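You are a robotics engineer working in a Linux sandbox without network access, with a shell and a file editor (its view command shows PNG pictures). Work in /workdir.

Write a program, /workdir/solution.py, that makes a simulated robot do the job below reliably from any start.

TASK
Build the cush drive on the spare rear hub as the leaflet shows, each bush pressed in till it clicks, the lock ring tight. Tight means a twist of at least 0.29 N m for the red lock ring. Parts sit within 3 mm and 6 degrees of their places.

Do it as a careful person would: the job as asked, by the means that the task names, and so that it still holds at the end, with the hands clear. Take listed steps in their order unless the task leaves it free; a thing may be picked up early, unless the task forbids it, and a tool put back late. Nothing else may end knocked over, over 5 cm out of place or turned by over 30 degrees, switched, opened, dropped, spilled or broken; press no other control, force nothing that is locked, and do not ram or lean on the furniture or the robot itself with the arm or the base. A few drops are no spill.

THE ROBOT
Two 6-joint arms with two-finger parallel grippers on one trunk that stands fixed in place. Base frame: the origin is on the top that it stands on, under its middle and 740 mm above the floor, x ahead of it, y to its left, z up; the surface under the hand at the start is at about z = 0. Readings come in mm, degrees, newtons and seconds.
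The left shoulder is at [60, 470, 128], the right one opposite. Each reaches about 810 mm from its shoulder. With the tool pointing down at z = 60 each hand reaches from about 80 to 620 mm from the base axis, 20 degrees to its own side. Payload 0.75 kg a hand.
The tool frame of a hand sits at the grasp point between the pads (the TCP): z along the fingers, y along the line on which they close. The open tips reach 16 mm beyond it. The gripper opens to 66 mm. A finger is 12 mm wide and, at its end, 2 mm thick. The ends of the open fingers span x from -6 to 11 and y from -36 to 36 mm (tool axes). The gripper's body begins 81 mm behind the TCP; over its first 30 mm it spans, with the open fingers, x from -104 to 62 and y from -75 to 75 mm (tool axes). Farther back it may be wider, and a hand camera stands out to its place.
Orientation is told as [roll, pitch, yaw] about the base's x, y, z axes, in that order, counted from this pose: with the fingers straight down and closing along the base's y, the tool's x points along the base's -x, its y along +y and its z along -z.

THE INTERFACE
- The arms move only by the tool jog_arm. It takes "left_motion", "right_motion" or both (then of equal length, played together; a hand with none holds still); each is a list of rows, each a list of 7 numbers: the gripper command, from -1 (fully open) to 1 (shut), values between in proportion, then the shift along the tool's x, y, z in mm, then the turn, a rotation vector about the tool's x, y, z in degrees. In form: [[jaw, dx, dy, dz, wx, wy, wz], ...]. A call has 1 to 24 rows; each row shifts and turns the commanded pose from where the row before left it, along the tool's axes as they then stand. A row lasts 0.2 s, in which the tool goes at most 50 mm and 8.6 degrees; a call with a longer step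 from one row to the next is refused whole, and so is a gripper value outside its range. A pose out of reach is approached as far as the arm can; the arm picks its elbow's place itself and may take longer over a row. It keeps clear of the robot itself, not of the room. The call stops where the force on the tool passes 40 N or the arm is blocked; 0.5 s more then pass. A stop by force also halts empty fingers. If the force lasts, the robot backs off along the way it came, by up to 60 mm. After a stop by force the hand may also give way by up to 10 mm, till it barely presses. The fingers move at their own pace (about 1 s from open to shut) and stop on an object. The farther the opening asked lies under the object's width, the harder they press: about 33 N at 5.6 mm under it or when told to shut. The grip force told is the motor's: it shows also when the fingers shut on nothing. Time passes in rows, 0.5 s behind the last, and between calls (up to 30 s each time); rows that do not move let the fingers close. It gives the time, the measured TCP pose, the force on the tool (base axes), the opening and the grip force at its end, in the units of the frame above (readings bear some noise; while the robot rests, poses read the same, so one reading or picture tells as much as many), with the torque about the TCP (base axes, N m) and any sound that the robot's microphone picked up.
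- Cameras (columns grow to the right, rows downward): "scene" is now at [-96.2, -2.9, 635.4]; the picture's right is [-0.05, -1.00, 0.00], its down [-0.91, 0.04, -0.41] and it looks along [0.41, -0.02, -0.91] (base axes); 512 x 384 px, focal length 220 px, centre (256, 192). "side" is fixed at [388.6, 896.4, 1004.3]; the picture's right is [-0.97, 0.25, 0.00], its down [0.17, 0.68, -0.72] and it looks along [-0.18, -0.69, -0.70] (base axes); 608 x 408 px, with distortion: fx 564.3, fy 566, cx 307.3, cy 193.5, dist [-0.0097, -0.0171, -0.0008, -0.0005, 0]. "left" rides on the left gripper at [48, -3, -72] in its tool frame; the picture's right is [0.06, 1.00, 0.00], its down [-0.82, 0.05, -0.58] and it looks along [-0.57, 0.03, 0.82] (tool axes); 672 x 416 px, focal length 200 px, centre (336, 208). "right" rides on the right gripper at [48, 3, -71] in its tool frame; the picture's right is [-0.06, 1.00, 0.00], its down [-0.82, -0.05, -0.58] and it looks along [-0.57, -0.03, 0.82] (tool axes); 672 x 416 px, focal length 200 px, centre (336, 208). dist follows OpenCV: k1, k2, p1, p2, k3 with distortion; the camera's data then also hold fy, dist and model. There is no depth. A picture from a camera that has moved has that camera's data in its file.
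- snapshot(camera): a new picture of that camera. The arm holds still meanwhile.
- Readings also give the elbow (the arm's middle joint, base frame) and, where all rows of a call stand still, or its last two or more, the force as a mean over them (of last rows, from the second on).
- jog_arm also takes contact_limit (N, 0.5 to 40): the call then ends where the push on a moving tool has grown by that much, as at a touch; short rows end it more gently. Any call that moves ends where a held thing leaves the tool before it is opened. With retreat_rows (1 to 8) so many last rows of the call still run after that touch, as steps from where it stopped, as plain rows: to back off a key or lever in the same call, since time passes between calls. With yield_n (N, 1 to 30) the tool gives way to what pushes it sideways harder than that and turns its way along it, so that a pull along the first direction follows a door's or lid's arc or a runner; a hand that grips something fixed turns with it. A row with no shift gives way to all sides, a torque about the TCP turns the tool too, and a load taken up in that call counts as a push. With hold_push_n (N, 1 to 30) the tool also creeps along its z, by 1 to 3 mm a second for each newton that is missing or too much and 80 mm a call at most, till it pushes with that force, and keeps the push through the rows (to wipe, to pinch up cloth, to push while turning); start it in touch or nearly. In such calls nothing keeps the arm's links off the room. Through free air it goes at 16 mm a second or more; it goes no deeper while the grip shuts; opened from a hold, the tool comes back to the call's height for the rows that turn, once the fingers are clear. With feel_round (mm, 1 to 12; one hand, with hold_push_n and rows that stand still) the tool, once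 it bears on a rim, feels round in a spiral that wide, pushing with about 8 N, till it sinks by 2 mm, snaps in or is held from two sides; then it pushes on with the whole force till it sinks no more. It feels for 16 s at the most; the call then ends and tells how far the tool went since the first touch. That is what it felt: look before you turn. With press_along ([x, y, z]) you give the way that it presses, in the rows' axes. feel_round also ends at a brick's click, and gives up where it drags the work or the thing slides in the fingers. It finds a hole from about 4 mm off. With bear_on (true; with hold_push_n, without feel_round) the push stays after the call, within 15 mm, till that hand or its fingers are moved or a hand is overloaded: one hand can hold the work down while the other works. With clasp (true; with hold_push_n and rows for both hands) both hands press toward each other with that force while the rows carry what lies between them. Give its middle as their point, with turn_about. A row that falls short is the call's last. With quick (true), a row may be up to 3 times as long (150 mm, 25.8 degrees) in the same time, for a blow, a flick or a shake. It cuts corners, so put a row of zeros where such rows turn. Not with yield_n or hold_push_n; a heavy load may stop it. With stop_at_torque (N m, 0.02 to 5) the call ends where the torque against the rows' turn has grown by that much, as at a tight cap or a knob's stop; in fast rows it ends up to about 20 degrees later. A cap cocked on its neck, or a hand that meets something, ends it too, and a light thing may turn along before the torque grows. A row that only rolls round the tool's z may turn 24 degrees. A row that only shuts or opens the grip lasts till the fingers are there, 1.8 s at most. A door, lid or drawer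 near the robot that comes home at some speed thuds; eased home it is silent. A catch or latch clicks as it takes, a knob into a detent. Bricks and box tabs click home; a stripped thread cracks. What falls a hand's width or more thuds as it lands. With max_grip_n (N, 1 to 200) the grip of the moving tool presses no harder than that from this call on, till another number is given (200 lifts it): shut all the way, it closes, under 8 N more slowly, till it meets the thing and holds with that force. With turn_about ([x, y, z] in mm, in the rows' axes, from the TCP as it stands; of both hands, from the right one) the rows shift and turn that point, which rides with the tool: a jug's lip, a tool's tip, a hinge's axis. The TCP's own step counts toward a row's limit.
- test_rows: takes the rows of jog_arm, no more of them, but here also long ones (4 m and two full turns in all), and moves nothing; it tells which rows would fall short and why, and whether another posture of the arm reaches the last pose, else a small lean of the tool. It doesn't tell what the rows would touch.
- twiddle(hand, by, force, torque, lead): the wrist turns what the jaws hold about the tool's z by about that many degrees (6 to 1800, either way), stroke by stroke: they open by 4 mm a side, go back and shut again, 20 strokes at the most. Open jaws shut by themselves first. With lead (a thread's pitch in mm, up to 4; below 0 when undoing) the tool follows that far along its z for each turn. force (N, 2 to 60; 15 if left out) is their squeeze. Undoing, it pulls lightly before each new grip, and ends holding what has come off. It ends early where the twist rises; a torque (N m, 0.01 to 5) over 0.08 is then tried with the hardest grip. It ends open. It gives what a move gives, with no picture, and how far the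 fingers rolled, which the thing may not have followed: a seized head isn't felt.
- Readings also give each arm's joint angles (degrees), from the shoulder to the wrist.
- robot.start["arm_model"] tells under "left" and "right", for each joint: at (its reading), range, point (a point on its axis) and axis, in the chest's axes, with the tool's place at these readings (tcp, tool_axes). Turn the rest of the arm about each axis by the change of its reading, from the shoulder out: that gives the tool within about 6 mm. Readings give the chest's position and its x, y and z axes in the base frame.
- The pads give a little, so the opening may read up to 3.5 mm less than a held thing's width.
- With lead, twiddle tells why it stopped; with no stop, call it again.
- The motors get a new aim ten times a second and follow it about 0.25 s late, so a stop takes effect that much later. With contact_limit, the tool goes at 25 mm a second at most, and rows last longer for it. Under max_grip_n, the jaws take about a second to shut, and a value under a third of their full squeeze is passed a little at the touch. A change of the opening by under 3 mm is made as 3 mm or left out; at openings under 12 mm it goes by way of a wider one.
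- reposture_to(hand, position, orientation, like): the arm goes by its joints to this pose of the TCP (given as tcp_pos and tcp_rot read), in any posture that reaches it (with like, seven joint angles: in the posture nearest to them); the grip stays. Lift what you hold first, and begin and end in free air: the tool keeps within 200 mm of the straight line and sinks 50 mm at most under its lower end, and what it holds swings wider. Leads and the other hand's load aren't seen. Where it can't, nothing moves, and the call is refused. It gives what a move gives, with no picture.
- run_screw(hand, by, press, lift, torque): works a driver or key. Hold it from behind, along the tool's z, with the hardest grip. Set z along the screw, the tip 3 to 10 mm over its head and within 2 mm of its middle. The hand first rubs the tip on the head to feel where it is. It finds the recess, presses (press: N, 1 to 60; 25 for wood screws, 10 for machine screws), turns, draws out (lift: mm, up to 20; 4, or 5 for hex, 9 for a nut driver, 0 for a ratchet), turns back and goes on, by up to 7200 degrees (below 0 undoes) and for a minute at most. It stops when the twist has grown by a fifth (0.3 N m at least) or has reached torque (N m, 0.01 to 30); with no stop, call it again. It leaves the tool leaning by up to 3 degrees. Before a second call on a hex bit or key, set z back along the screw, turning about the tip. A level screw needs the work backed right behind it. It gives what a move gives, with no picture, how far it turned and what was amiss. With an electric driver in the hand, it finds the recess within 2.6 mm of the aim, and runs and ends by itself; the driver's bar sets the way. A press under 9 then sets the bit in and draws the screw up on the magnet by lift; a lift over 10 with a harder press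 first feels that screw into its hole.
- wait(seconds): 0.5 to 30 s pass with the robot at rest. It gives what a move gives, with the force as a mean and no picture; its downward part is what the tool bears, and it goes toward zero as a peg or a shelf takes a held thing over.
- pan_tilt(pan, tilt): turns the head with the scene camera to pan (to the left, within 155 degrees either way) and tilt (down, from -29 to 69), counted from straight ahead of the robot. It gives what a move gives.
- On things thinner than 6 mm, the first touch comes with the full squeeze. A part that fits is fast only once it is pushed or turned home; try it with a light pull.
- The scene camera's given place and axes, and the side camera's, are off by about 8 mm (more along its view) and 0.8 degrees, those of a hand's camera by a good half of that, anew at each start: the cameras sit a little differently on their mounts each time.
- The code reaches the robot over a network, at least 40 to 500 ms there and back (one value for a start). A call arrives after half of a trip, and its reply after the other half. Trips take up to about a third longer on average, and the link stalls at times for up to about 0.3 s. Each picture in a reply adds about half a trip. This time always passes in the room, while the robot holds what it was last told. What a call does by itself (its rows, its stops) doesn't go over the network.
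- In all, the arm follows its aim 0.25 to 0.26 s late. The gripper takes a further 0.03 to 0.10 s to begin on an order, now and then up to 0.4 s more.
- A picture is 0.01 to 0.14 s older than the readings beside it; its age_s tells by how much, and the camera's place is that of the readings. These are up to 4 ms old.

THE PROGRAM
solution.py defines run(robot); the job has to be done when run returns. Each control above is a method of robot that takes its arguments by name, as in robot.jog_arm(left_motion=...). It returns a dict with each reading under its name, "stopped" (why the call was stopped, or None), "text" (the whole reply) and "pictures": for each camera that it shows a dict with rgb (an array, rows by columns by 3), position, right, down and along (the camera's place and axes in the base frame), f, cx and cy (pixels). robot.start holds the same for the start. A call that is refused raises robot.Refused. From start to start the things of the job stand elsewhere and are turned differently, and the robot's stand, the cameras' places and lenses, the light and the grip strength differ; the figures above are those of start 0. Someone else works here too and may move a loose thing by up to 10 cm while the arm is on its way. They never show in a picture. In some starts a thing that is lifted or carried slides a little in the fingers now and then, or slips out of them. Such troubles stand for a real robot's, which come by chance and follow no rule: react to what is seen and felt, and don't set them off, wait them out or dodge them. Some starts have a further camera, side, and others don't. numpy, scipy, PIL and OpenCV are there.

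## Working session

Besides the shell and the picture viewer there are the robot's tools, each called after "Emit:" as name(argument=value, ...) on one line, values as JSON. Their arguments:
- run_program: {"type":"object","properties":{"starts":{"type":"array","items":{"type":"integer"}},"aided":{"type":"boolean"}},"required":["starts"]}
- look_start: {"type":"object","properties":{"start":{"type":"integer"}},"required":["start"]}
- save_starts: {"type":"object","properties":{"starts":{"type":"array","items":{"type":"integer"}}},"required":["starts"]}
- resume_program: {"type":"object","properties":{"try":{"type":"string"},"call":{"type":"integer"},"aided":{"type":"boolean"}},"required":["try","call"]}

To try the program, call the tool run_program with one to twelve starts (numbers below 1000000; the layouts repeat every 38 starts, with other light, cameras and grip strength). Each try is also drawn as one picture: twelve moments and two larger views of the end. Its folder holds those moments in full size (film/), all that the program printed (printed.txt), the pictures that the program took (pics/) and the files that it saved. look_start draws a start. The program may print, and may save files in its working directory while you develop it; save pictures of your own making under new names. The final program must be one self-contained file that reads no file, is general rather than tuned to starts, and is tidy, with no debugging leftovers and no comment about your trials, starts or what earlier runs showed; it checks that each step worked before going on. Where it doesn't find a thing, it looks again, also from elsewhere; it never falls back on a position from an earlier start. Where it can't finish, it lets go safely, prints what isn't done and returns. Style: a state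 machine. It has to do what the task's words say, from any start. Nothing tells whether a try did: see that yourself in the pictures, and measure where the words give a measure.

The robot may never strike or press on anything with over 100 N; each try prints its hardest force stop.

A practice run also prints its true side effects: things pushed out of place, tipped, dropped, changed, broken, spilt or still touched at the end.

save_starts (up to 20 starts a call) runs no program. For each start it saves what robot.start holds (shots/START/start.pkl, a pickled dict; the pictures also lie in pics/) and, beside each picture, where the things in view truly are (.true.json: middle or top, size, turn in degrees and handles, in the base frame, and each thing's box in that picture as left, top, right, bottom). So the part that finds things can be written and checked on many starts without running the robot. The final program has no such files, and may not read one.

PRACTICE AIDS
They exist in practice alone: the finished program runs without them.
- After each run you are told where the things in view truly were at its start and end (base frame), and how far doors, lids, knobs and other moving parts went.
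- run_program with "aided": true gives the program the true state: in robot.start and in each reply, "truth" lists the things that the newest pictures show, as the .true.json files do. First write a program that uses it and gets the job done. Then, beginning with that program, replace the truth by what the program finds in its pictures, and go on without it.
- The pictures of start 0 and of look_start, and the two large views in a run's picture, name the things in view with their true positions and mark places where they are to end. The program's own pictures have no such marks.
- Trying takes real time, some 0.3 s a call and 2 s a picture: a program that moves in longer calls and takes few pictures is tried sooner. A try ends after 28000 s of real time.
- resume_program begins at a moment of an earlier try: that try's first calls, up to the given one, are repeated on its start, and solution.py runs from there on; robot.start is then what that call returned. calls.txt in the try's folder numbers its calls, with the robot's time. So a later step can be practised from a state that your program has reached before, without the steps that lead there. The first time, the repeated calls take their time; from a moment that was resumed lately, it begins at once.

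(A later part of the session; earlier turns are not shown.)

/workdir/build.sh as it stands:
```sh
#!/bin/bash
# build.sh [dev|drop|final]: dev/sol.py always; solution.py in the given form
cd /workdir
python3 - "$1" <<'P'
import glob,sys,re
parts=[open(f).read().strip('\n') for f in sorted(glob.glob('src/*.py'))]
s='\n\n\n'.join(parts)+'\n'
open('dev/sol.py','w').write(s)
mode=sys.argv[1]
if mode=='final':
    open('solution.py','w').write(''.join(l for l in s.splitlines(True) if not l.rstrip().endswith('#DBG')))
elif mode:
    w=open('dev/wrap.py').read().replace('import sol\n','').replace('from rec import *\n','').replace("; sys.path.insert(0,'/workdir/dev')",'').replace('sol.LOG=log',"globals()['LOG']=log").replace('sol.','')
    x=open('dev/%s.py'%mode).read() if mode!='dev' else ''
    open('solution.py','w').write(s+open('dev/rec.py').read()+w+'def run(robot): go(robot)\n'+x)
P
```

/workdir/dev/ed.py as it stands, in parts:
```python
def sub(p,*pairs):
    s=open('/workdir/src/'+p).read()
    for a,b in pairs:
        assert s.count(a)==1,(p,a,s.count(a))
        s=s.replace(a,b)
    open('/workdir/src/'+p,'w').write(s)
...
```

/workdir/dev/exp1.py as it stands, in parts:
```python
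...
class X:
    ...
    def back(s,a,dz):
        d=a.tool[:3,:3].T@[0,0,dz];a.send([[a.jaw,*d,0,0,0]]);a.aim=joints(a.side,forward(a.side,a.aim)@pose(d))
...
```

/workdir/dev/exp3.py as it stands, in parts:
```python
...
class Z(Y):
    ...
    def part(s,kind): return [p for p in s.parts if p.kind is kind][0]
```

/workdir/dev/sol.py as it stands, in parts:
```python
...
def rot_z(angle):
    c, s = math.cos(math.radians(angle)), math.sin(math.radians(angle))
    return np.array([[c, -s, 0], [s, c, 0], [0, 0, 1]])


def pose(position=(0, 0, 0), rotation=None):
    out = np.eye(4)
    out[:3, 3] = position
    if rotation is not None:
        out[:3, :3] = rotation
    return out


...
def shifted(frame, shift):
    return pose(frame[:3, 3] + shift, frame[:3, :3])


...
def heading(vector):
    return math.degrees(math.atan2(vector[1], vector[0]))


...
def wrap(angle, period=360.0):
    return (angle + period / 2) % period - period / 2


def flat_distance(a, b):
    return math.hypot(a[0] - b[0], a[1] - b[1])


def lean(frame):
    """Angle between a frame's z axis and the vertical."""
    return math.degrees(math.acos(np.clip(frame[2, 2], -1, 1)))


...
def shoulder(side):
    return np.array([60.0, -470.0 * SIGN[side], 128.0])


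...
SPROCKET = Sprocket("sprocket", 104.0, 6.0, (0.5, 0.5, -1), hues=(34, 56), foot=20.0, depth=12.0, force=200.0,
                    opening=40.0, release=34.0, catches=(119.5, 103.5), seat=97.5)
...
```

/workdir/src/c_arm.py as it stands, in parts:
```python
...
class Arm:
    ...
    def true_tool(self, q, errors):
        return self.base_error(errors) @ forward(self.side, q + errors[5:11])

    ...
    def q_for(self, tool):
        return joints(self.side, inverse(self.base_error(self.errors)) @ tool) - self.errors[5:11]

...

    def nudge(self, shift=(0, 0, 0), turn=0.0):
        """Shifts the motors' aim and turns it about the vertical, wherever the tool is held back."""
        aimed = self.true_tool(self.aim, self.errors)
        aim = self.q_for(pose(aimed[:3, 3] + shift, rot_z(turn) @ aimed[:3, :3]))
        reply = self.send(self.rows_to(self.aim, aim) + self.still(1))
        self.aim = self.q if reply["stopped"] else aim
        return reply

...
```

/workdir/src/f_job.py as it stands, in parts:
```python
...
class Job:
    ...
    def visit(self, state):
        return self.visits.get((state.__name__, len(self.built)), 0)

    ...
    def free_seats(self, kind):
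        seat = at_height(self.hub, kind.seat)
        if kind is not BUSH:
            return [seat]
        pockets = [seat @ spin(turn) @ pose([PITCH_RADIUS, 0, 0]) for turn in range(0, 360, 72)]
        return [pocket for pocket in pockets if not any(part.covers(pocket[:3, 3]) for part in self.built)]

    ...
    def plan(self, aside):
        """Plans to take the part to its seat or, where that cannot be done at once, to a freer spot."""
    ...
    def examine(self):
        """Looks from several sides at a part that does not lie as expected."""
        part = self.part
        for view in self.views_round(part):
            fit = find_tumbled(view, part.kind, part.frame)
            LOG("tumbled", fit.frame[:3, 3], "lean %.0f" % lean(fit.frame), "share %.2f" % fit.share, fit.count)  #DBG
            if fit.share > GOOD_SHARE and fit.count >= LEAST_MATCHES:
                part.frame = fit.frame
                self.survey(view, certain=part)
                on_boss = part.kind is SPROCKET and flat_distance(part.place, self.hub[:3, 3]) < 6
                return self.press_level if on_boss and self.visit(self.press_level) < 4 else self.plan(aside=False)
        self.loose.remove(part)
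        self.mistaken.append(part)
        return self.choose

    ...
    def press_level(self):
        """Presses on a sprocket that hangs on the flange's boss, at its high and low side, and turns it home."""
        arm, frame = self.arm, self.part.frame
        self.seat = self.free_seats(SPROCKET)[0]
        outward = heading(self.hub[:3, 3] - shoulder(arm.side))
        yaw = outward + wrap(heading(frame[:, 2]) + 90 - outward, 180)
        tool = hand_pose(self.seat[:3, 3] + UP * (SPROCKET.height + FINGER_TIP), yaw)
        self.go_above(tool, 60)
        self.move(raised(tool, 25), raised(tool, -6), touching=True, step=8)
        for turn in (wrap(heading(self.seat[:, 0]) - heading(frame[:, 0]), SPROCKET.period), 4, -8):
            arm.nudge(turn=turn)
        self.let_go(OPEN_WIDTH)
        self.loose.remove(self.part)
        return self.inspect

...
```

```bash
cd /workdir; ./lg 062_start134 | grep -E "==|sits|tumbled|mv z1[12]|found|again|grip|felt|held" | cut -c1-100 | sed -n '4,70p'
```

```text
[9] mv z125.5 [-0.59 0.99 0.18] [0.4 2.4 1.3] w29.4
[10] mv z114.1 [0.41 0. 0.98] [1.2 2.6 1.2] w29.4
[14] == inspect 7 t=477
[17] sits sprocket [0.65 -0.24 6.21] lean 1.6 share 0.35 50
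[26] sits sprocket [0.81 -0.05 6.83] lean 1.8 share 0.42 106
[32] sits sprocket [1.09 -0.28 9.44] lean 0.5 share 0.56 140
[37] sits sprocket [0.63 -0.12 9.14] lean 0.4 share 0.41 102
[37] == examine 7 t=510
[42] tumbled [286.88 54.24 107.45] lean 0 share 0.62 151
[42] == press_level 7 t=514
[47] mv z124.4 [-0.8 -0.77 10.89] [-1.6 -0.6 26.2] w66.0
[53] == inspect 7 t=528
[56] sits sprocket [0.48 -0.02 5.55] lean 0.8 share 0.41 81
[61] sits sprocket [0.68 0.2 9.51] lean 0.4 share 0.59 149
[66] sits sprocket [0.88 0.19 8.01] lean 0.7 share 0.46 114
[72] sits sprocket [0.45 0.11 9.35] lean 0.3 share 0.69 173
[72] == examine 7 t=550
[77] tumbled [286.45 54.38 107.47] lean 0 share 0.71 171
[77] == press_level 7 t=554
[82] mv z124.3 [-0.4 1.41 10.76] [-1.6 0.1 24.9] w65.8
[88] == inspect 7 t=569
[91] sits sprocket [0.12 -0.93 5.66] lean 1.2 share 0.47 98
[96] sits sprocket [0.6 -0.31 9.4] lean 0.4 share 0.73 182
[101] sits sprocket [0.33 -0.27 8.75] lean 1.1 share 0.56 138
[106] sits sprocket [0.64 -0.67 6.57] lean 1.7 share 0.66 166
[106] == examine 7 t=589
[111] tumbled [286.62 53.65 107.51] lean 0 share 0.62 151
[111] == press_level 7 t=592
[116] mv z124.4 [-0.21 0.03 10.94] [1.5 0.9 23.8] w65.5
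[122] == inspect 7 t=609
[125] sits sprocket [-0.98 -0.11 5.59] lean 1.1 share 0.65 133
[130] sits sprocket [-0.42 0.29 9.74] lean 0.4 share 0.62 155
[136] sits sprocket [-0.62 0.21 9.41] lean 0.5 share 0.76 189
[141] sits sprocket [-0.84 -0.06 9.92] lean 0.2 share 0.61 149
[141] == examine 7 t=635
[146] tumbled [285.27 54.32 107.44] lean 0 share 0.62 151
[146] == press_level 7 t=638
[151] mv z124.0 [1.11 -1.57 10.55] [0.3 -0.4 23.6] w65.8
[157] == inspect 7 t=652
[160] sits sprocket [-0.73 -0.27 5.61] lean 0.8 share 0.60 120
[165] sits sprocket [-0.3 -0.12 9.38] lean 0.4 share 0.61 148
[170] sits sprocket [-0.17 -0.35 9.86] lean 0.5 share 0.62 156
[176] sits sprocket [-0.54 -0.22 9.64] lean 0.3 share 0.66 163
[176] == examine 7 t=674
[181] tumbled [285.5 54. 107.24] lean 0 share 0.67 165
[181] == locate 7 t=678
[186] found [285.97 53.51 105.33] [0.47 -0.49 -1.91] share 0.40 83
[186] == grasp 7 t=686
[193] again [-0.88 0.41 -1.87] share 0.68 69
[195] mv z111.5 [-0.54 0.18 -1.91] [1.3 -5.8 10.6] w39.6
[195] == lift 7 t=696
[197] grip w 30.6 [1.16 0.31 -1.8] [2.3 -2.1 8.1]
[198] mv z121.4 [1.04 0.64 -7.37] [0.7 3.2 -8.8] w28.3
[200] held [-2.47 0.61 6.32] [-0.26 -3.19 0.62] share 0.78 66
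[200] == carry 7 t=700
[205] held [-0.14 -0.13 1.] [0.1 -0.6 0.02] share 0.64 55
[205] == lower 7 t=703
[209] mv z126.6 [-0.56 -1.12 1.18] [0.4 -2.8 0.7] w28.3
[210] mv z117.5 [0.36 -1.41 4.34] [0.1 -6.5 4.9] w28.3
[211] mv z111.0 [0.15 -1.57 2.47] [0.8 -3.2 0.8] w28.1
[216] == inspect 7 t=714
[219] sits sprocket [-0.31 -0.93 0.65] lean 2.2 share 0.63 86
[219] == choose 8 t=716
[219] == finish 8 t=716
```

```bash
cd /workdir/dev; python3 - <<'E'
from ed import *
sub('c_arm.py',('''    def nudge(self, shift=(0, 0, 0), turn=0.0):
        """Shifts the motors' aim and turns it about the vertical, wherever the tool is held back."""
        aimed = self.true_tool(self.aim, self.errors)
        aim = self.q_for(pose(aimed[:3, 3] + shift, rot_z(turn) @ aimed[:3, :3]))
''','''    def nudge(self, shift):
        """Shifts the motors' aim, wherever the tool is held back."""
        aim = self.q_for(shifted(self.true_tool(self.aim, self.errors), shift))
'''))
sub('f_job.py',('''                on_boss = part.kind is SPROCKET and flat_distance(part.place, self.hub[:3, 3]) < 6
                return self.press_level if on_boss and self.visit(self.press_level) < 4 else self.plan(aside=False)
''','''                cocked = lean(part.frame) > 1 and flat_distance(part.place, self.hub[:3, 3]) < 6
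                if part.kind is SPROCKET and cocked and self.visit(self.press_level) < 3:
                    return self.press_level
                return self.plan(aside=False)
'''),
('''"""Presses on a sprocket that hangs on the flange's boss, at its high and low side, and turns it home."""''','''"""Presses a sprocket that hangs cocked on the flange's boss level, with a fingertip on either side."""'''),
('''        for turn in (wrap(heading(self.seat[:, 0]) - heading(frame[:, 0]), SPROCKET.period), 4, -8):
            arm.nudge(turn=turn)
''',''),
('''        arm, frame = self.arm, self.part.frame
        self.seat = self.free_seats(SPROCKET)[0]
        outward = heading(self.hub[:3, 3] - shoulder(arm.side))
        yaw = outward + wrap(heading(frame[:, 2]) + 90 - outward, 180)
''','''        self.seat = self.free_seats(SPROCKET)[0]
        outward = heading(self.hub[:3, 3] - shoulder(self.arm.side))
        yaw = outward + wrap(heading(self.part.frame[:, 2]) + 90 - outward, 180)
'''))
E
cd ..; ./build.sh res3; diff -r src_057 src | grep -c '^[<>]'; grep -n -A14 "def press_level" src/f_job.py
```

```text
47
541:    def press_level(self):
542-        """Presses a sprocket that hangs cocked on the flange's boss level, with a fingertip on either side."""
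543-        self.seat = self.free_seats(SPROCKET)[0]
544-        outward = heading(self.hub[:3, 3] - shoulder(self.arm.side))
545-        yaw = outward + wrap(heading(self.part.frame[:, 2]) + 90 - outward, 180)
546-        tool = hand_pose(self.seat[:3, 3] + UP * (SPROCKET.height + FINGER_TIP), yaw)
547-        self.go_above(tool, 60)
548-        self.move(raised(tool, 25), raised(tool, -6), touching=True, step=8)
549-        self.let_go(OPEN_WIDTH)
550-        self.loose.remove(self.part)
551-        return self.inspect
552-
553-    def inspect(self):
554-        """Sees whether the part sits in its place, from other sides too if need be."""
555-        part, kind = self.part, self.part.kind
```

Emit:
resume_program(try="059_start134", call=397)

```text
start 134: the program ran to its end; ended at 537 s after 43 calls; force stops 0; side effects: none; picture: runs/063_start134/film.png
truly, at the start (base frame, mm): blue inner spacer middle [44.0, 224.0, 6.0], turned -7.0 degrees; five-pin drive flange middle [374.0, 326.0, 24.0], turned -154.0 degrees; quick-change sprocket middle [374.0, -154.0, 23.0], turned -91.0 degrees; black axle collar middle [152.0, -223.0, 10.0], turned -160.0 degrees; orange cush bush middle [256.0, 222.0, 14.0], turned -14.0 degrees; orange cush bush middle [390.0, 185.0, 14.0], turned -126.0 degrees; orange cush bush middle [167.0, 33.0, 14.0], turned 72.0 degrees; orange cush bush middle [435.0, 70.0, 14.0], turned 40.0 degrees; orange cush bush middle [186.0, 241.0, 14.0], turned -147.0 degrees; red lock ring middle [111.0, -97.0, 7.0], turned -130.0 degrees; awning hub grease tin middle [502.0, -443.0, 34.0], turned -94.0 degrees; steel drip pan middle [447.0, -434.0, 10.0], turned -94.0 degrees; awning contact spray can middle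 [622.0, -447.0, 107.0], turned -94.0 degrees; steel drip pan middle [515.0, 523.0, 10.0], turned -94.0 degrees
truly, at the end (base frame, mm): five-pin drive flange middle [288.0, 54.0, 97.0], turned -166.0 degrees; quick-change sprocket middle [286.0, 58.0, 101.0], turned 50.0 degrees; black axle collar middle [152.0, -223.0, 10.0], turned -160.0 degrees; orange cush bush middle [298.0, 14.0, 76.0], turned -22.0 degrees; orange cush bush middle [251.0, 88.0, 76.0], turned -139.0 degrees; red lock ring middle [111.0, -97.0, 7.0], turned -130.0 degrees; steel drip pan middle [447.0, -434.0, 10.0], turned -94.0 degrees; awning hub grease tin middle [502.0, -443.0, 34.0], turned -94.0 degrees; steel drip pan middle [515.0, 523.0, 10.0], turned -94.0 degrees; awning contact spray can middle [622.0, -447.0, 107.0], turned -94.0 degrees; black sprocket rest middle [374.0, -154.0, 10.0], turned -101.0 degrees; awning chain lube can middle [690.0, 511.0, 107.0], turned -94.0 degrees
The cush drive is built.
```

```bash
cd /workdir; ./build.sh final; grep -nE "LOG|DBG|open\(|pickle|/workdir" solution.py; awk 'length>120' solution.py | wc -l; python3 -c "import solution"; wc -l solution.py; cp solution.py dev/final_064.py
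```

```text
0
1918 solution.py
```

Emit:
run_program(starts=[152,153,154,155,156,157,158,159,160,161,162,163])

```text
start 152: the program ran to its end; ended at 749 s after 544 calls; force stops 0; side effects: none; picture: runs/064_start152/film.png
truly, at the start (base frame, mm): blue inner spacer middle [140.0, 146.0, 6.0], turned -68.0 degrees; five-pin drive flange middle [24.0, 228.0, 24.0], turned 78.0 degrees; quick-change sprocket middle [283.0, -255.0, 23.0], turned -93.0 degrees; black axle collar middle [100.0, -159.0, 10.0], turned -33.0 degrees; orange cush bush middle [113.0, 81.0, 14.0], turned -37.0 degrees; orange cush bush middle [302.0, 179.0, 14.0], turned -173.0 degrees; orange cush bush middle [416.0, 35.0, 14.0], turned 44.0 degrees; orange cush bush middle [123.0, 9.0, 14.0], turned -33.0 degrees; orange cush bush middle [218.0, 229.0, 14.0], turned -53.0 degrees; red lock ring middle [402.0, -84.0, 7.0], turned 152.0 degrees; steel drip pan middle [463.0, -474.0, 10.0], turned -91.0 degrees; awning hub grease tin middle [518.0, -480.0, 34.0], turned -91.0 degrees; black sprocket rest middle [283.0, -255.0, 10.0], turned -103.0 degrees; cush drive leaflet middle [574.0, 62.0, 133.0], turned -91.0 degrees; awning contact spray can middle [638.0, -476.0, 107.0], turned -91.0 degrees; steel drip pan middle [472.0, 486.0, 10.0], turned -91.0 degrees
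truly, at the end (base frame, mm): blue inner spacer middle [273.0, 8.0, 84.0], turned -49.0 degrees; five-pin drive flange middle [269.0, 5.0, 97.0], turned 125.0 degrees; quick-change sprocket middle [273.0, 8.0, 101.0], turned 124.0 degrees; black axle collar middle [272.0, 8.0, 130.0], turned -171.0 degrees; orange cush bush middle [235.0, -19.0, 76.0], turned -61.0 degrees; orange cush bush middle [287.0, 51.0, 76.0], turned 135.0 degrees; orange cush bush middle [318.0, 7.0, 76.0], turned -46.0 degrees; orange cush bush middle [286.0, -36.0, 76.0], turned 24.0 degrees; orange cush bush middle [236.0, 35.0, 76.0], turned -18.0 degrees; red lock ring middle [272.0, 8.0, 111.0], turned 85.0 degrees; black sprocket rest middle [283.0, -255.0, 10.0], turned -103.0 degrees; steel drip pan middle [463.0, -474.0, 10.0], turned -91.0 degrees; steel drip pan middle [472.0, 486.0, 10.0], turned -91.0 degrees; awning hub grease tin middle [518.0, -480.0, 34.0], turned -91.0 degrees; awning contact spray can middle [638.0, -476.0, 107.0], turned -91.0 degrees; awning chain lube can middle [647.0, 484.0, 107.0], turned -91.0 degrees
The cush drive is built.

start 153: the program ran to its end; ended at 771 s after 559 calls; force stops 0; side effects: none; picture: runs/064_start153/film.png
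truly, at the start (base frame, mm): blue inner spacer middle [196.0, 211.0, 6.0], turned 50.0 degrees; five-pin drive flange middle [433.0, -36.0, 24.0], turned 60.0 degrees; quick-change sprocket middle [330.0, -256.0, 23.0], turned -80.0 degrees; black axle collar middle [141.0, 33.0, 10.0], turned 161.0 degrees; orange cush bush middle [429.0, 75.0, 14.0], turned 58.0 degrees; orange cush bush middle [286.0, 179.0, 14.0], turned -180.0 degrees; orange cush bush middle [79.0, 179.0, 14.0], turned -96.0 degrees; orange cush bush middle [374.0, 152.0, 14.0], turned 112.0 degrees; orange cush bush middle [475.0, 290.0, 14.0], turned -172.0 degrees; red lock ring middle [64.0, -116.0, 7.0], turned -54.0 degrees; awning hub grease tin middle [470.0, -544.0, 34.0], turned -97.0 degrees; steel drip pan middle [416.0, -533.0, 10.0], turned -97.0 degrees; awning contact spray can middle [590.0, -554.0, 107.0], turned -97.0 degrees; black sprocket rest middle [330.0, -256.0, 10.0], turned -90.0 degrees; steel drip pan middle [530.0, 420.0, 10.0], turned -97.0 degrees
truly, at the end (base frame, mm): blue inner spacer middle [279.0, -33.0, 84.0], turned 29.0 degrees; five-pin drive flange middle [276.0, -30.0, 97.0], turned 47.0 degrees; quick-change sprocket middle [279.0, -33.0, 101.0], turned -26.0 degrees; black axle collar middle [279.0, -34.0, 130.0], turned 136.0 degrees; orange cush bush middle [288.0, -78.0, 76.0], turned 56.0 degrees; orange cush bush middle [298.0, 9.0, 76.0], turned 148.0 degrees; orange cush bush middle [239.0, -56.0, 76.0], turned -11.0 degrees; orange cush bush middle [325.0, -39.0, 76.0], turned 30.0 degrees; orange cush bush middle [245.0, -2.0, 76.0], turned 146.0 degrees; red lock ring middle [279.0, -33.0, 111.0], turned -72.0 degrees; black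 sprocket rest middle [330.0, -256.0, 10.0], turned -90.0 degrees; steel drip pan middle [416.0, -533.0, 10.0], turned -97.0 degrees; awning hub grease tin middle [470.0, -544.0, 34.0], turned -97.0 degrees; steel drip pan middle [530.0, 420.0, 10.0], turned -97.0 degrees; awning contact spray can middle [590.0, -554.0, 107.0], turned -97.0 degrees; awning chain lube can middle [703.0, 400.0, 107.0], turned -97.0 degrees
The cush drive is built.

start 154: the program ran to its end; ended at 807 s after 606 calls; force stops 1, the hardest at 40 N; side effects: none; picture: runs/064_start154/film.png
truly, at the start (base frame, mm): blue inner spacer middle [80.0, 73.0, 6.0], turned 12.0 degrees; five-pin drive flange middle [399.0, 189.0, 24.0], turned 153.0 degrees; quick-change sprocket middle [340.0, -277.0, 23.0], turned -90.0 degrees; black axle collar middle [185.0, -137.0, 10.0], turned 124.0 degrees; orange cush bush middle [254.0, 302.0, 14.0], turned 14.0 degrees; orange cush bush middle [205.0, 205.0, 14.0], turned 179.0 degrees; orange cush bush middle [366.0, 324.0, 14.0], turned 58.0 degrees; orange cush bush middle [114.0, 8.0, 14.0], turned 60.0 degrees; orange cush bush middle [488.0, 50.0, 14.0], turned 106.0 degrees; red lock ring middle [474.0, -58.0, 7.0], turned 145.0 degrees; steel drip pan middle [473.0, -494.0, 10.0], turned -91.0 degrees; awning hub grease tin middle [528.0, -501.0, 34.0], turned -91.0 degrees; black sprocket rest middle [340.0, -277.0, 10.0], turned -100.0 degrees; awning contact spray can middle [648.0, -498.0, 107.0], turned -91.0 degrees; cush drive leaflet middle [643.0, 19.0, 133.0], turned -89.0 degrees; steel drip pan middle [494.0, 465.0, 10.0], turned -91.0 degrees
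truly, at the end (base frame, mm): blue inner spacer middle [288.0, -11.0, 84.0], turned 19.0 degrees; five-pin drive flange middle [285.0, -13.0, 97.0], turned 124.0 degrees; quick-change sprocket middle [288.0, -10.0, 101.0], turned 124.0 degrees; black axle collar middle [288.0, -10.0, 130.0], turned 142.0 degrees; orange cush bush middle [304.0, 33.0, 76.0], turned -28.0 degrees; orange cush bush middle [251.0, -37.0, 76.0], turned -77.0 degrees; orange cush bush middle [252.0, 17.0, 76.0], turned 36.0 degrees; orange cush bush middle [302.0, -54.0, 76.0], turned 112.0 degrees; orange cush bush middle [334.0, -11.0, 76.0], turned 112.0 degrees; red lock ring middle [288.0, -11.0, 111.0], turned -3.0 degrees; black sprocket rest middle [340.0, -276.0, 10.0], turned -100.0 degrees; steel drip pan middle [473.0, -494.0, 10.0], turned -91.0 degrees; steel drip pan middle [494.0, 465.0, 10.0], turned -91.0 degrees; awning hub grease tin middle [528.0, -501.0, 34.0], turned -91.0 degrees; awning contact spray can middle [648.0, -498.0, 107.0], turned -91.0 degrees; awning chain lube can middle [669.0, 462.0, 107.0], turned -91.0 degrees
The cush drive is built.

start 155: the program ran to its end; ended at 808 s after 536 calls; force stops 0; side effects: none; picture: runs/064_start155/film.png
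truly, at the start (base frame, mm): blue inner spacer middle [207.0, 269.0, 6.0], turned -51.0 degrees; five-pin drive flange middle [331.0, 186.0, 24.0], turned -95.0 degrees; quick-change sprocket middle [360.0, -312.0, 23.0], turned -91.0 degrees; black axle collar middle [78.0, -147.0, 10.0], turned 96.0 degrees; orange cush bush middle [465.0, 227.0, 14.0], turned -144.0 degrees; orange cush bush middle [35.0, 200.0, 14.0], turned 163.0 degrees; orange cush bush middle [409.0, 73.0, 14.0], turned -149.0 degrees; orange cush bush middle [128.0, 72.0, 14.0], turned 16.0 degrees; orange cush bush middle [213.0, 165.0, 14.0], turned -38.0 degrees; red lock ring middle [473.0, -31.0, 7.0], turned 22.0 degrees; black sprocket rest middle [360.0, -312.0, 10.0], turned -101.0 degrees; cush drive leaflet middle [639.0, 19.0, 133.0], turned -95.0 degrees; steel drip pan middle [521.0, 430.0, 10.0], turned -96.0 degrees
truly, at the end (base frame, mm): blue inner spacer middle [281.0, -29.0, 84.0], turned -87.0 degrees; five-pin drive flange middle [285.0, -29.0, 97.0], turned -96.0 degrees; quick-change sprocket middle [281.0, -29.0, 101.0], turned 48.0 degrees; black axle collar middle [281.0, -29.0, 130.0], turned 81.0 degrees; orange cush bush middle [246.0, 1.0, 76.0], turned -157.0 degrees; orange cush bush middle [299.0, 13.0, 76.0], turned 150.0 degrees; orange cush bush middle [326.0, -34.0, 76.0], turned 126.0 degrees; orange cush bush middle [291.0, -74.0, 76.0], turned 19.0 degrees; orange cush bush middle [241.0, -53.0, 76.0], turned 38.0 degrees; red lock ring middle [281.0, -29.0, 111.0], turned 10.0 degrees; black sprocket rest middle [361.0, -312.0, 10.0], turned -101.0 degrees; steel drip pan middle [428.0, -526.0, 10.0], turned -96.0 degrees; awning hub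 grease tin middle [483.0, -536.0, 34.0], turned -96.0 degrees; steel drip pan middle [521.0, 430.0, 10.0], turned -96.0 degrees; awning contact spray can middle [602.0, -543.0, 107.0], turned -96.0 degrees; awning chain lube can middle [695.0, 413.0, 107.0], turned -96.0 degrees
The cush drive is built.

start 156: the program ran to its end; ended at 779 s after 559 calls; force stops 0; side effects: none; picture: runs/064_start156/film.png
truly, at the start (base frame, mm): blue inner spacer middle [257.0, 91.0, 6.0], turned -133.0 degrees; five-pin drive flange middle [374.0, 259.0, 24.0], turned -66.0 degrees; quick-change sprocket middle [343.0, -285.0, 23.0], turned -87.0 degrees; black axle collar middle [160.0, 88.0, 10.0], turned -9.0 degrees; orange cush bush middle [212.0, 243.0, 14.0], turned -78.0 degrees; orange cush bush middle [-2.0, 215.0, 14.0], turned -36.0 degrees; orange cush bush middle [401.0, 71.0, 14.0], turned -156.0 degrees; orange cush bush middle [425.0, -2.0, 14.0], turned 117.0 degrees; orange cush bush middle [129.0, -83.0, 14.0], turned -100.0 degrees; red lock ring middle [92.0, -314.0, 7.0], turned -175.0 degrees; black sprocket rest middle [343.0, -285.0, 10.0], turned -97.0 degrees; cush drive leaflet middle [623.0, -101.0, 133.0], turned -89.0 degrees
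truly, at the end (base frame, mm): blue inner spacer middle [273.0, -59.0, 84.0], turned -137.0 degrees; five-pin drive flange middle [277.0, -59.0, 97.0], turned -85.0 degrees; quick-change sprocket middle [273.0, -59.0, 101.0], turned -86.0 degrees; black axle collar middle [273.0, -59.0, 130.0], turned -48.0 degrees; orange cush bush middle [282.0, -14.0, 76.0], turned -109.0 degrees; orange cush bush middle [233.0, -36.0, 76.0], turned 21.0 degrees; orange cush bush middle [290.0, -101.0, 76.0], turned -136.0 degrees; orange cush bush middle [318.0, -55.0, 76.0], turned -125.0 degrees; orange cush bush middle [238.0, -90.0, 76.0], turned -156.0 degrees; red lock ring middle [272.0, -59.0, 111.0], turned 135.0 degrees; black sprocket rest middle [343.0, -285.0, 10.0], turned -97.0 degrees; steel drip pan middle [422.0, 437.0, 10.0], turned -85.0 degrees; steel drip pan middle [511.0, -519.0, 10.0], turned -85.0 degrees; awning chain lube can middle [596.0, 453.0, 107.0], turned -85.0 degrees; awning hub grease tin middle [566.0, -519.0, 34.0], turned -85.0 degrees; awning contact spray can middle [685.0, -503.0, 107.0], turned -85.0 degrees
The cush drive is built.

start 157: the program ran to its end; ended at 731 s after 534 calls; force stops 0; side effects: none; picture: runs/064_start157/film.png
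truly, at the start (base frame, mm): blue inner spacer middle [401.0, 293.0, 6.0], turned 49.0 degrees; five-pin drive flange middle [325.0, 170.0, 24.0], turned -68.0 degrees; quick-change sprocket middle [360.0, -201.0, 23.0], turned -82.0 degrees; black axle collar middle [314.0, -375.0, 10.0], turned 67.0 degrees; orange cush bush middle [443.0, 89.0, 14.0], turned -68.0 degrees; orange cush bush middle [400.0, -1.0, 14.0], turned 66.0 degrees; orange cush bush middle [118.0, 25.0, 14.0], turned -135.0 degrees; orange cush bush middle [142.0, -159.0, 14.0], turned 38.0 degrees; orange cush bush middle [156.0, 92.0, 14.0], turned -84.0 degrees; red lock ring middle [139.0, -257.0, 7.0], turned 160.0 degrees; steel drip pan middle [447.0, -523.0, 10.0], turned -91.0 degrees; awning hub grease tin middle [502.0, -528.0, 34.0], turned -91.0 degrees; awning contact spray can middle [622.0, -525.0, 107.0], turned -91.0 degrees; black sprocket rest middle [360.0, -201.0, 10.0], turned -92.0 degrees; cush drive leaflet middle [617.0, 75.0, 133.0], turned -91.0 degrees
truly, at the end (base frame, mm): blue inner spacer middle [259.0, -40.0, 84.0], turned -8.0 degrees; five-pin drive flange middle [263.0, -40.0, 97.0], turned -91.0 degrees; quick-change sprocket middle [259.0, -40.0, 101.0], turned -20.0 degrees; black axle collar middle [259.0, -41.0, 130.0], turned 113.0 degrees; orange cush bush middle [222.0, -13.0, 76.0], turned 77.0 degrees; orange cush bush middle [305.0, -41.0, 76.0], turned 171.0 degrees; orange cush bush middle [272.0, -84.0, 76.0], turned -109.0 degrees; orange cush bush middle [221.0, -67.0, 76.0], turned 21.0 degrees; orange cush bush middle [273.0, 3.0, 76.0], turned -114.0 degrees; red lock ring middle [259.0, -40.0, 111.0], turned 154.0 degrees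; steel drip pan middle [460.0, 437.0, 10.0], turned -91.0 degrees; steel drip pan middle [447.0, -523.0, 10.0], turned -91.0 degrees; awning hub grease tin middle [502.0, -528.0, 34.0], turned -91.0 degrees; black sprocket rest middle [360.0, -201.0, 10.0], turned -93.0 degrees; awning chain lube can middle [635.0, 435.0, 107.0], turned -91.0 degrees; awning contact spray can middle [622.0, -525.0, 107.0], turned -91.0 degrees
The cush drive is built.

start 158: the program ran to its end; ended at 667 s after 532 calls; force stops 0; side effects: none; picture: runs/064_start158/film.png
truly, at the start (base frame, mm): blue inner spacer middle [349.0, 167.0, 6.0], turned 65.0 degrees; five-pin drive flange middle [142.0, 319.0, 24.0], turned -14.0 degrees; quick-change sprocket middle [389.0, -254.0, 23.0], turned -88.0 degrees; black axle collar middle [222.0, -261.0, 10.0], turned 10.0 degrees; orange cush bush middle [160.0, -137.0, 14.0], turned 53.0 degrees; orange cush bush middle [277.0, 216.0, 14.0], turned -34.0 degrees; orange cush bush middle [107.0, -40.0, 14.0], turned 93.0 degrees; orange cush bush middle [97.0, 40.0, 14.0], turned -17.0 degrees; orange cush bush middle [413.0, 212.0, 14.0], turned 107.0 degrees; red lock ring middle [228.0, -152.0, 7.0], turned 88.0 degrees; black sprocket rest middle [389.0, -254.0, 10.0], turned -98.0 degrees; cush drive leaflet middle [608.0, 52.0, 133.0], turned -89.0 degrees
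truly, at the end (base frame, mm): blue inner spacer middle [286.0, 7.0, 84.0], turned 62.0 degrees; five-pin drive flange middle [282.0, 5.0, 97.0], turned 126.0 degrees; quick-change sprocket middle [285.0, 7.0, 101.0], turned -162.0 degrees; black axle collar middle [285.0, 7.0, 130.0], turned -95.0 degrees; orange cush bush middle [249.0, -20.0, 76.0], turned 19.0 degrees; orange cush bush middle [248.0, 34.0, 76.0], turned -26.0 degrees; orange cush bush middle [300.0, -36.0, 76.0], turned 162.0 degrees; orange cush bush middle [332.0, 8.0, 76.0], turned 178.0 degrees; orange cush bush middle [299.0, 51.0, 76.0], turned 64.0 degrees; red lock ring middle [286.0, 8.0, 111.0], turned 96.0 degrees; black sprocket rest middle [389.0, -254.0, 10.0], turned -98.0 degrees; steel drip pan middle [477.0, 489.0, 10.0], turned -90.0 degrees; steel drip pan middle [484.0, -471.0, 10.0], turned -90.0 degrees; awning hub grease tin middle [539.0, -476.0, 34.0], turned -90.0 degrees; awning chain lube can middle [652.0, 490.0, 107.0], turned -90.0 degrees; awning contact spray can middle [659.0, -470.0, 107.0], turned -90.0 degrees
The cush drive is built.

start 159: the program ran to its end; ended at 1227 s after 905 calls; force stops 0; side effects: none; picture: runs/064_start159/film.png
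truly, at the start (base frame, mm): blue inner spacer middle [386.0, 315.0, 6.0], turned 168.0 degrees; five-pin drive flange middle [308.0, 204.0, 24.0], turned -18.0 degrees; quick-change sprocket middle [347.0, -196.0, 23.0], turned -88.0 degrees; black axle collar middle [124.0, -149.0, 10.0], turned 96.0 degrees; orange cush bush middle [94.0, -17.0, 14.0], turned -139.0 degrees; orange cush bush middle [106.0, 229.0, 14.0], turned -103.0 degrees; orange cush bush middle [161.0, 147.0, 14.0], turned -11.0 degrees; orange cush bush middle [489.0, 5.0, 14.0], turned 26.0 degrees; orange cush bush middle [167.0, 258.0, 14.0], turned -151.0 degrees; red lock ring middle [200.0, -139.0, 7.0], turned 86.0 degrees; steel drip pan middle [454.0, -484.0, 10.0], turned -93.0 degrees; awning hub grease tin middle [509.0, -493.0, 34.0], turned -93.0 degrees; awning contact spray can middle [629.0, -495.0, 107.0], turned -93.0 degrees; black sprocket rest middle [347.0, -196.0, 10.0], turned -98.0 degrees; steel drip pan middle [512.0, 474.0, 10.0], turned -93.0 degrees
truly, at the end (base frame, mm): blue inner spacer middle [289.0, 6.0, 84.0], turned 121.0 degrees; five-pin drive flange middle [285.0, 9.0, 97.0], turned 50.0 degrees; quick-change sprocket middle [289.0, 6.0, 101.0], turned -94.0 degrees; black axle collar middle [288.0, 7.0, 130.0], turned -56.0 degrees; orange cush bush middle [300.0, -38.0, 76.0], turned -78.0 degrees; orange cush bush middle [305.0, 49.0, 76.0], turned -124.0 degrees; orange cush bush middle [250.0, -18.0, 76.0], turned 81.0 degrees; orange cush bush middle [334.0, 4.0, 76.0], turned 78.0 degrees; orange cush bush middle [253.0, 36.0, 76.0], turned -151.0 degrees; red lock ring middle [288.0, 6.0, 111.0], turned -64.0 degrees; steel drip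 pan middle [454.0, -484.0, 10.0], turned -93.0 degrees; awning hub grease tin middle [509.0, -493.0, 34.0], turned -93.0 degrees; black sprocket rest middle [347.0, -196.0, 10.0], turned -98.0 degrees; steel drip pan middle [512.0, 474.0, 10.0], turned -93.0 degrees; awning contact spray can middle [629.0, -495.0, 107.0], turned -93.0 degrees; awning chain lube can middle [687.0, 463.0, 107.0], turned -93.0 degrees
The cush drive is built.

start 160: the program ran to its end; ended at 909 s after 626 calls; force stops 0; side effects: none; picture: runs/064_start160/film.png
truly, at the start (base frame, mm): blue inner spacer middle [291.0, 382.0, 6.0], turned -13.0 degrees; five-pin drive flange middle [274.0, 239.0, 24.0], turned 165.0 degrees; quick-change sprocket middle [362.0, -155.0, 23.0], turned -93.0 degrees; black axle collar middle [416.0, -3.0, 10.0], turned -31.0 degrees; orange cush bush middle [462.0, 79.0, 14.0], turned -177.0 degrees; orange cush bush middle [94.0, 342.0, 14.0], turned -174.0 degrees; orange cush bush middle [116.0, 171.0, 14.0], turned 116.0 degrees; orange cush bush middle [432.0, 200.0, 14.0], turned -158.0 degrees; orange cush bush middle [388.0, 63.0, 14.0], turned -59.0 degrees; red lock ring middle [76.0, -280.0, 7.0], turned 38.0 degrees; awning hub grease tin middle [489.0, -431.0, 34.0], turned -94.0 degrees; steel drip pan middle [435.0, -423.0, 10.0], turned -94.0 degrees; awning contact spray can middle [609.0, -434.0, 107.0], turned -94.0 degrees; steel drip pan middle [496.0, 535.0, 10.0], turned -94.0 degrees; cush drive leaflet middle [619.0, 31.0, 133.0], turned -94.0 degrees
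truly, at the end (base frame, mm): blue inner spacer middle [271.0, 68.0, 84.0], turned -44.0 degrees; five-pin drive flange middle [267.0, 66.0, 97.0], turned 122.0 degrees; quick-change sprocket middle [271.0, 69.0, 101.0], turned 50.0 degrees; black axle collar middle [270.0, 68.0, 130.0], turned -87.0 degrees; orange cush bush middle [316.0, 66.0, 76.0], turned 167.0 degrees; orange cush bush middle [235.0, 98.0, 76.0], turned -152.0 degrees; orange cush bush middle [232.0, 44.0, 76.0], turned -145.0 degrees; orange cush bush middle [288.0, 111.0, 76.0], turned 150.0 degrees; orange cush bush middle [282.0, 24.0, 76.0], turned 47.0 degrees; red lock ring middle [271.0, 68.0, 111.0], turned 163.0 degrees; steel drip pan middle [435.0, -423.0, 10.0], turned -94.0 degrees; awning hub grease tin middle [489.0, -431.0, 34.0], turned -94.0 degrees; steel drip pan middle [496.0, 535.0, 10.0], turned -94.0 degrees; awning contact spray can middle [609.0, -434.0, 107.0], turned -94.0 degrees; black sprocket rest middle [362.0, -155.0, 10.0], turned -103.0 degrees; awning chain lube can middle [670.0, 524.0, 107.0], turned -94.0 degrees
The cush drive is built.

start 161: the program ran to its end; ended at 800 s after 531 calls; force stops 0; side effects: none; picture: runs/064_start161/film.png
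truly, at the start (base frame, mm): blue inner spacer middle [101.0, 190.0, 6.0], turned 64.0 degrees; five-pin drive flange middle [282.0, 307.0, 24.0], turned 73.0 degrees; quick-change sprocket middle [318.0, -259.0, 23.0], turned -98.0 degrees; black axle collar middle [410.0, -118.0, 10.0], turned -127.0 degrees; orange cush bush middle [118.0, 41.0, 14.0], turned -163.0 degrees; orange cush bush middle [416.0, 102.0, 14.0], turned -141.0 degrees; orange cush bush middle [468.0, 207.0, 14.0], turned 62.0 degrees; orange cush bush middle [427.0, -14.0, 14.0], turned 53.0 degrees; orange cush bush middle [162.0, 119.0, 14.0], turned 47.0 degrees; red lock ring middle [167.0, -140.0, 7.0], turned -18.0 degrees; black sprocket rest middle [318.0, -259.0, 10.0], turned -108.0 degrees; cush drive leaflet middle [618.0, 1.0, 133.0], turned -94.0 degrees; steel drip pan middle [516.0, 452.0, 10.0], turned -95.0 degrees
truly, at the end (base frame, mm): blue inner spacer middle [276.0, -8.0, 84.0], turned 151.0 degrees; five-pin drive flange middle [273.0, -5.0, 97.0], turned 48.0 degrees; quick-change sprocket middle [276.0, -8.0, 101.0], turned 120.0 degrees; black axle collar middle [277.0, -8.0, 130.0], turned -178.0 degrees; orange cush bush middle [286.0, -52.0, 76.0], turned -156.0 degrees; orange cush bush middle [237.0, -31.0, 76.0], turned -81.0 degrees; orange cush bush middle [242.0, 23.0, 76.0], turned 138.0 degrees; orange cush bush middle [322.0, -12.0, 76.0], turned 136.0 degrees; orange cush bush middle [294.0, 35.0, 76.0], turned 13.0 degrees; red lock ring middle [276.0, -8.0, 111.0], turned -16.0 degrees; black sprocket rest middle [318.0, -259.0, 10.0], turned -108.0 degrees; steel drip pan middle [425.0, -504.0, 10.0], turned -95.0 degrees; awning hub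 grease tin middle [479.0, -514.0, 34.0], turned -95.0 degrees; steel drip pan middle [516.0, 452.0, 10.0], turned -95.0 degrees; awning contact spray can middle [599.0, -520.0, 107.0], turned -95.0 degrees; awning chain lube can middle [690.0, 435.0, 107.0], turned -95.0 degrees
The cush drive is built.

start 162: the program ran to its end; ended at 642 s after 501 calls; force stops 0; side effects: none; picture: runs/064_start162/film.png
truly, at the start (base frame, mm): blue inner spacer middle [91.0, 39.0, 6.0], turned -23.0 degrees; five-pin drive flange middle [423.0, 122.0, 24.0], turned 178.0 degrees; quick-change sprocket middle [345.0, -233.0, 23.0], turned -93.0 degrees; black axle collar middle [312.0, -400.0, 10.0], turned -117.0 degrees; orange cush bush middle [391.0, -50.0, 14.0], turned -130.0 degrees; orange cush bush middle [399.0, 255.0, 14.0], turned 42.0 degrees; orange cush bush middle [243.0, 223.0, 14.0], turned -8.0 degrees; orange cush bush middle [337.0, 258.0, 14.0], turned 66.0 degrees; orange cush bush middle [138.0, 270.0, 14.0], turned 117.0 degrees; red lock ring middle [110.0, -37.0, 7.0], turned -65.0 degrees; black sprocket rest middle [345.0, -233.0, 10.0], turned -103.0 degrees; cush drive leaflet middle [605.0, -109.0, 133.0], turned -89.0 degrees
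truly, at the end (base frame, mm): blue inner spacer middle [260.0, -53.0, 84.0], turned -19.0 degrees; five-pin drive flange middle [256.0, -56.0, 97.0], turned 126.0 degrees; quick-change sprocket middle [260.0, -53.0, 101.0], turned -18.0 degrees; black axle collar middle [259.0, -54.0, 130.0], turned -71.0 degrees; orange cush bush middle [274.0, -97.0, 76.0], turned -65.0 degrees; orange cush bush middle [274.0, -9.0, 76.0], turned -31.0 degrees; orange cush bush middle [223.0, -80.0, 76.0], turned 42.0 degrees; orange cush bush middle [222.0, -26.0, 76.0], turned 48.0 degrees; orange cush bush middle [306.0, -53.0, 76.0], turned 82.0 degrees; red lock ring middle [260.0, -53.0, 111.0], turned -27.0 degrees; steel drip pan middle [452.0, 428.0, 10.0], turned -90.0 degrees; black sprocket rest middle [345.0, -233.0, 10.0], turned -103.0 degrees; steel drip pan middle [458.0, -532.0, 10.0], turned -90.0 degrees; awning hub grease tin middle [513.0, -537.0, 34.0], turned -90.0 degrees; awning chain lube can middle [627.0, 429.0, 107.0], turned -90.0 degrees; awning contact spray can middle [633.0, -531.0, 107.0], turned -90.0 degrees
The cush drive is built.

start 163: the program ran to its end; ended at 726 s after 486 calls; force stops 0; side effects: none; picture: runs/064_start163/film.png
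truly, at the start (base frame, mm): blue inner spacer middle [407.0, 99.0, 6.0], turned -73.0 degrees; five-pin drive flange middle [408.0, 247.0, 24.0], turned 1.0 degrees; quick-change sprocket middle [364.0, -235.0, 23.0], turned -96.0 degrees; black axle collar middle [81.0, -76.0, 10.0], turned 134.0 degrees; orange cush bush middle [126.0, 38.0, 14.0], turned -163.0 degrees; orange cush bush middle [464.0, 145.0, 14.0], turned 71.0 degrees; orange cush bush middle [124.0, 128.0, 14.0], turned 139.0 degrees; orange cush bush middle [-31.0, 172.0, 14.0], turned 126.0 degrees; orange cush bush middle [466.0, -28.0, 14.0], turned 130.0 degrees; red lock ring middle [174.0, -192.0, 7.0], turned -127.0 degrees; black sprocket rest middle [364.0, -235.0, 10.0], turned -106.0 degrees; cush drive leaflet middle [610.0, 42.0, 133.0], turned -91.0 degrees
truly, at the end (base frame, mm): blue inner spacer middle [258.0, 32.0, 84.0], turned -83.0 degrees; five-pin drive flange middle [259.0, 37.0, 97.0], turned -19.0 degrees; quick-change sprocket middle [258.0, 33.0, 101.0], turned 53.0 degrees; black axle collar middle [258.0, 33.0, 130.0], turned 164.0 degrees; orange cush bush middle [272.0, -11.0, 76.0], turned 141.0 degrees; orange cush bush middle [272.0, 76.0, 76.0], turned 113.0 degrees; orange cush bush middle [220.0, 6.0, 76.0], turned -112.0 degrees; orange cush bush middle [221.0, 60.0, 76.0], turned -147.0 degrees; orange cush bush middle [304.0, 32.0, 76.0], turned 130.0 degrees; red lock ring middle [258.0, 33.0, 111.0], turned -136.0 degrees; steel drip pan middle [450.0, -448.0, 10.0], turned -90.0 degrees; awning hub grease tin middle [505.0, -454.0, 34.0], turned -90.0 degrees; steel drip pan middle [456.0, 511.0, 10.0], turned -90.0 degrees; black sprocket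 rest middle [364.0, -235.0, 10.0], turned -106.0 degrees; awning contact spray can middle [625.0, -449.0, 107.0], turned -90.0 degrees; awning chain lube can middle [631.0, 511.0, 107.0], turned -90.0 degrees
The cush drive is built.
```

```bash
cd /workdir && ls runs | grep 064 && for d in runs/064_*; do echo "== $d"; ls $d/pics | grep scene.png | tr '\n' ' '; echo; tail -3 $d/printed.txt; tail -1 $d/calls.txt | cut -c1-100; done; cat mont.py; cmp solution.py dev/final_064.py
```

```text
064_start152
064_start153
064_start154
064_start155
064_start156
064_start157
064_start158
064_start159
064_start160
064_start161
064_start162
064_start163
== runs/064_start152
000_scene.png 006_scene.png 
The cush drive is built.
544 748.5 s jog_arm
== runs/064_start153
000_scene.png 006_scene.png 
The cush drive is built.
559 770.5 s jog_arm
== runs/064_start154
000_scene.png 006_scene.png 533_scene.png 
The cush drive is built.
606 807.2 s jog_arm
== runs/064_start155
000_scene.png 006_scene.png 
The cush drive is built.
536 807.7 s jog_arm
== runs/064_start156
000_scene.png 006_scene.png 
The cush drive is built.
559 779.2 s jog_arm
== runs/064_start157
000_scene.png 006_scene.png 
The cush drive is built.
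534 730.5 s jog_arm
== runs/064_start158
000_scene.png 006_scene.png 
The cush drive is built.
532 666.6 s jog_arm
== runs/064_start159
000_scene.png 006_scene.png 500_scene.png 622_scene.png 742_scene.png 
The cush drive is built.
905 1227.0 s jog_arm
== runs/064_start160
000_scene.png 006_scene.png 
The cush drive is built.
626 908.7 s jog_arm
== runs/064_start161
000_scene.png 006_scene.png 
The cush drive is built.
531 799.6 s jog_arm
== runs/064_start162
000_scene.png 006_scene.png 
The cush drive is built.
501 641.5 s jog_arm
== runs/064_start163
000_scene.png 006_scene.png 
The cush drive is built.
486 726.3 s jog_arm
import sys,cv2,numpy as np
# mont.py out cols scale files...
out=sys.argv[1];cols=int(sys.argv[2]);sc=float(sys.argv[3]);fs=sys.argv[4:]
ims=[cv2.imread(f) for f in fs]
ims=[cv2.resize(i,None,fx=sc,fy=sc,interpolation=cv2.INTER_CUBIC if sc>1 else cv2.INTER_AREA) for i in ims]
h=max(i.shape[0] for i in ims);w=max(i.shape[1] for i in ims)
rows=(len(ims)+cols-1)//cols
M=np.zeros((rows*h,cols*w,3),np.uint8)
for k,i in enumerate(ims):
    r,c=divmod(k,cols);M[r*h:r*h+i.shape[0],c*w:c*w+i.shape[1]]=i
    cv2.putText(M,'/'.join(fs[k].split('/')[-3:])[-40:],(c*w+3,r*h+12),cv2.FONT_HERSHEY_SIMPLEX,0.4,(0,255,255),1)
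cv2.imwrite(out,M)
```

```bash
cd /workdir && ls runs/064_start159 && ls runs/064_start159/pics | grep png | awk -F_ '$1>400' | tr '\n' ' '; echo; ls runs/064_start154/pics | grep png | awk -F_ '$1>470' | tr '\n' ' '; sed -n 470,505p runs/064_start159/calls.txt
```

```text
calls.txt
film
film.png
pics
printed.txt
solution.py
401_left.png 408_left.png 415_left.png 430_left.png 436_left.png 443_left.png 450_left.png 455_left.png 468_left.png 473_left.png 483_left.png 490_left.png 500_scene.png 505_left.png 512_left.png 519_left.png 524_left.png 541_left.png 549_right.png 556_right.png 564_right.png 569_right.png 582_right.png 587_right.png 591_right.png 599_right.png 604_right.png 622_scene.png 627_left.png 635_right.png 643_left.png 652_right.png 660_left.png 668_right.png 676_left.png 685_right.png 693_left.png 701_right.png 709_left.png 718_right.png 726_left.png 731_left.png 737_left.png 742_scene.png 747_left.png 755_right.png 763_left.png 771_right.png 780_left.png 788_right.png 796_left.png 804_right.png 812_left.png 821_right.png 829_left.png 837_right.png 845_left.png 850_left.png 854_left.png 862_left.png 867_left.png 882_left.png 913_left.png 921_right.png 928_right.png 935_right.png 941_right.png 959_right.png 
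475_right.png 482_right.png 490_right.png 495_right.png 507_right.png 513_right.png 517_right.png 524_right.png 533_scene.png 539_right.png 546_right.png 553_right.png 558_right.png 574_right.png 620_right.png 625_right.png 629_right.png 637_right.png 642_right.png 653_right.png 470 632.4 s jog_arm
471 633.2 s jog_arm
472 634.4 s wait
473 634.6 s snapshot
474 636.4 s jog_arm
475 639.1 s jog_arm
476 640.0 s jog_arm
477 641.1 s wait
478 641.3 s snapshot
479 642.3 s jog_arm
480 643.4 s jog_arm
481 644.4 s jog_arm
482 645.4 s jog_arm
483 646.5 s jog_arm
484 647.5 s jog_arm
485 648.4 s jog_arm
486 649.7 s jog_arm
487 650.5 s jog_arm
488 651.8 s jog_arm
489 652.9 s jog_arm
490 654.2 s jog_arm
491 655.1 s jog_arm
492 656.6 s jog_arm
493 657.7 s wait
494 657.9 s snapshot
495 660.0 s jog_arm
496 663.9 s jog_arm
497 664.8 s jog_arm
498 665.7 s jog_arm
499 668.1 s jog_arm
500 669.6 s jog_arm
501 670.8 s wait
502 670.9 s snapshot
503 672.4 s jog_arm
504 676.3 s jog_arm
505 677.4 s jog_arm
```

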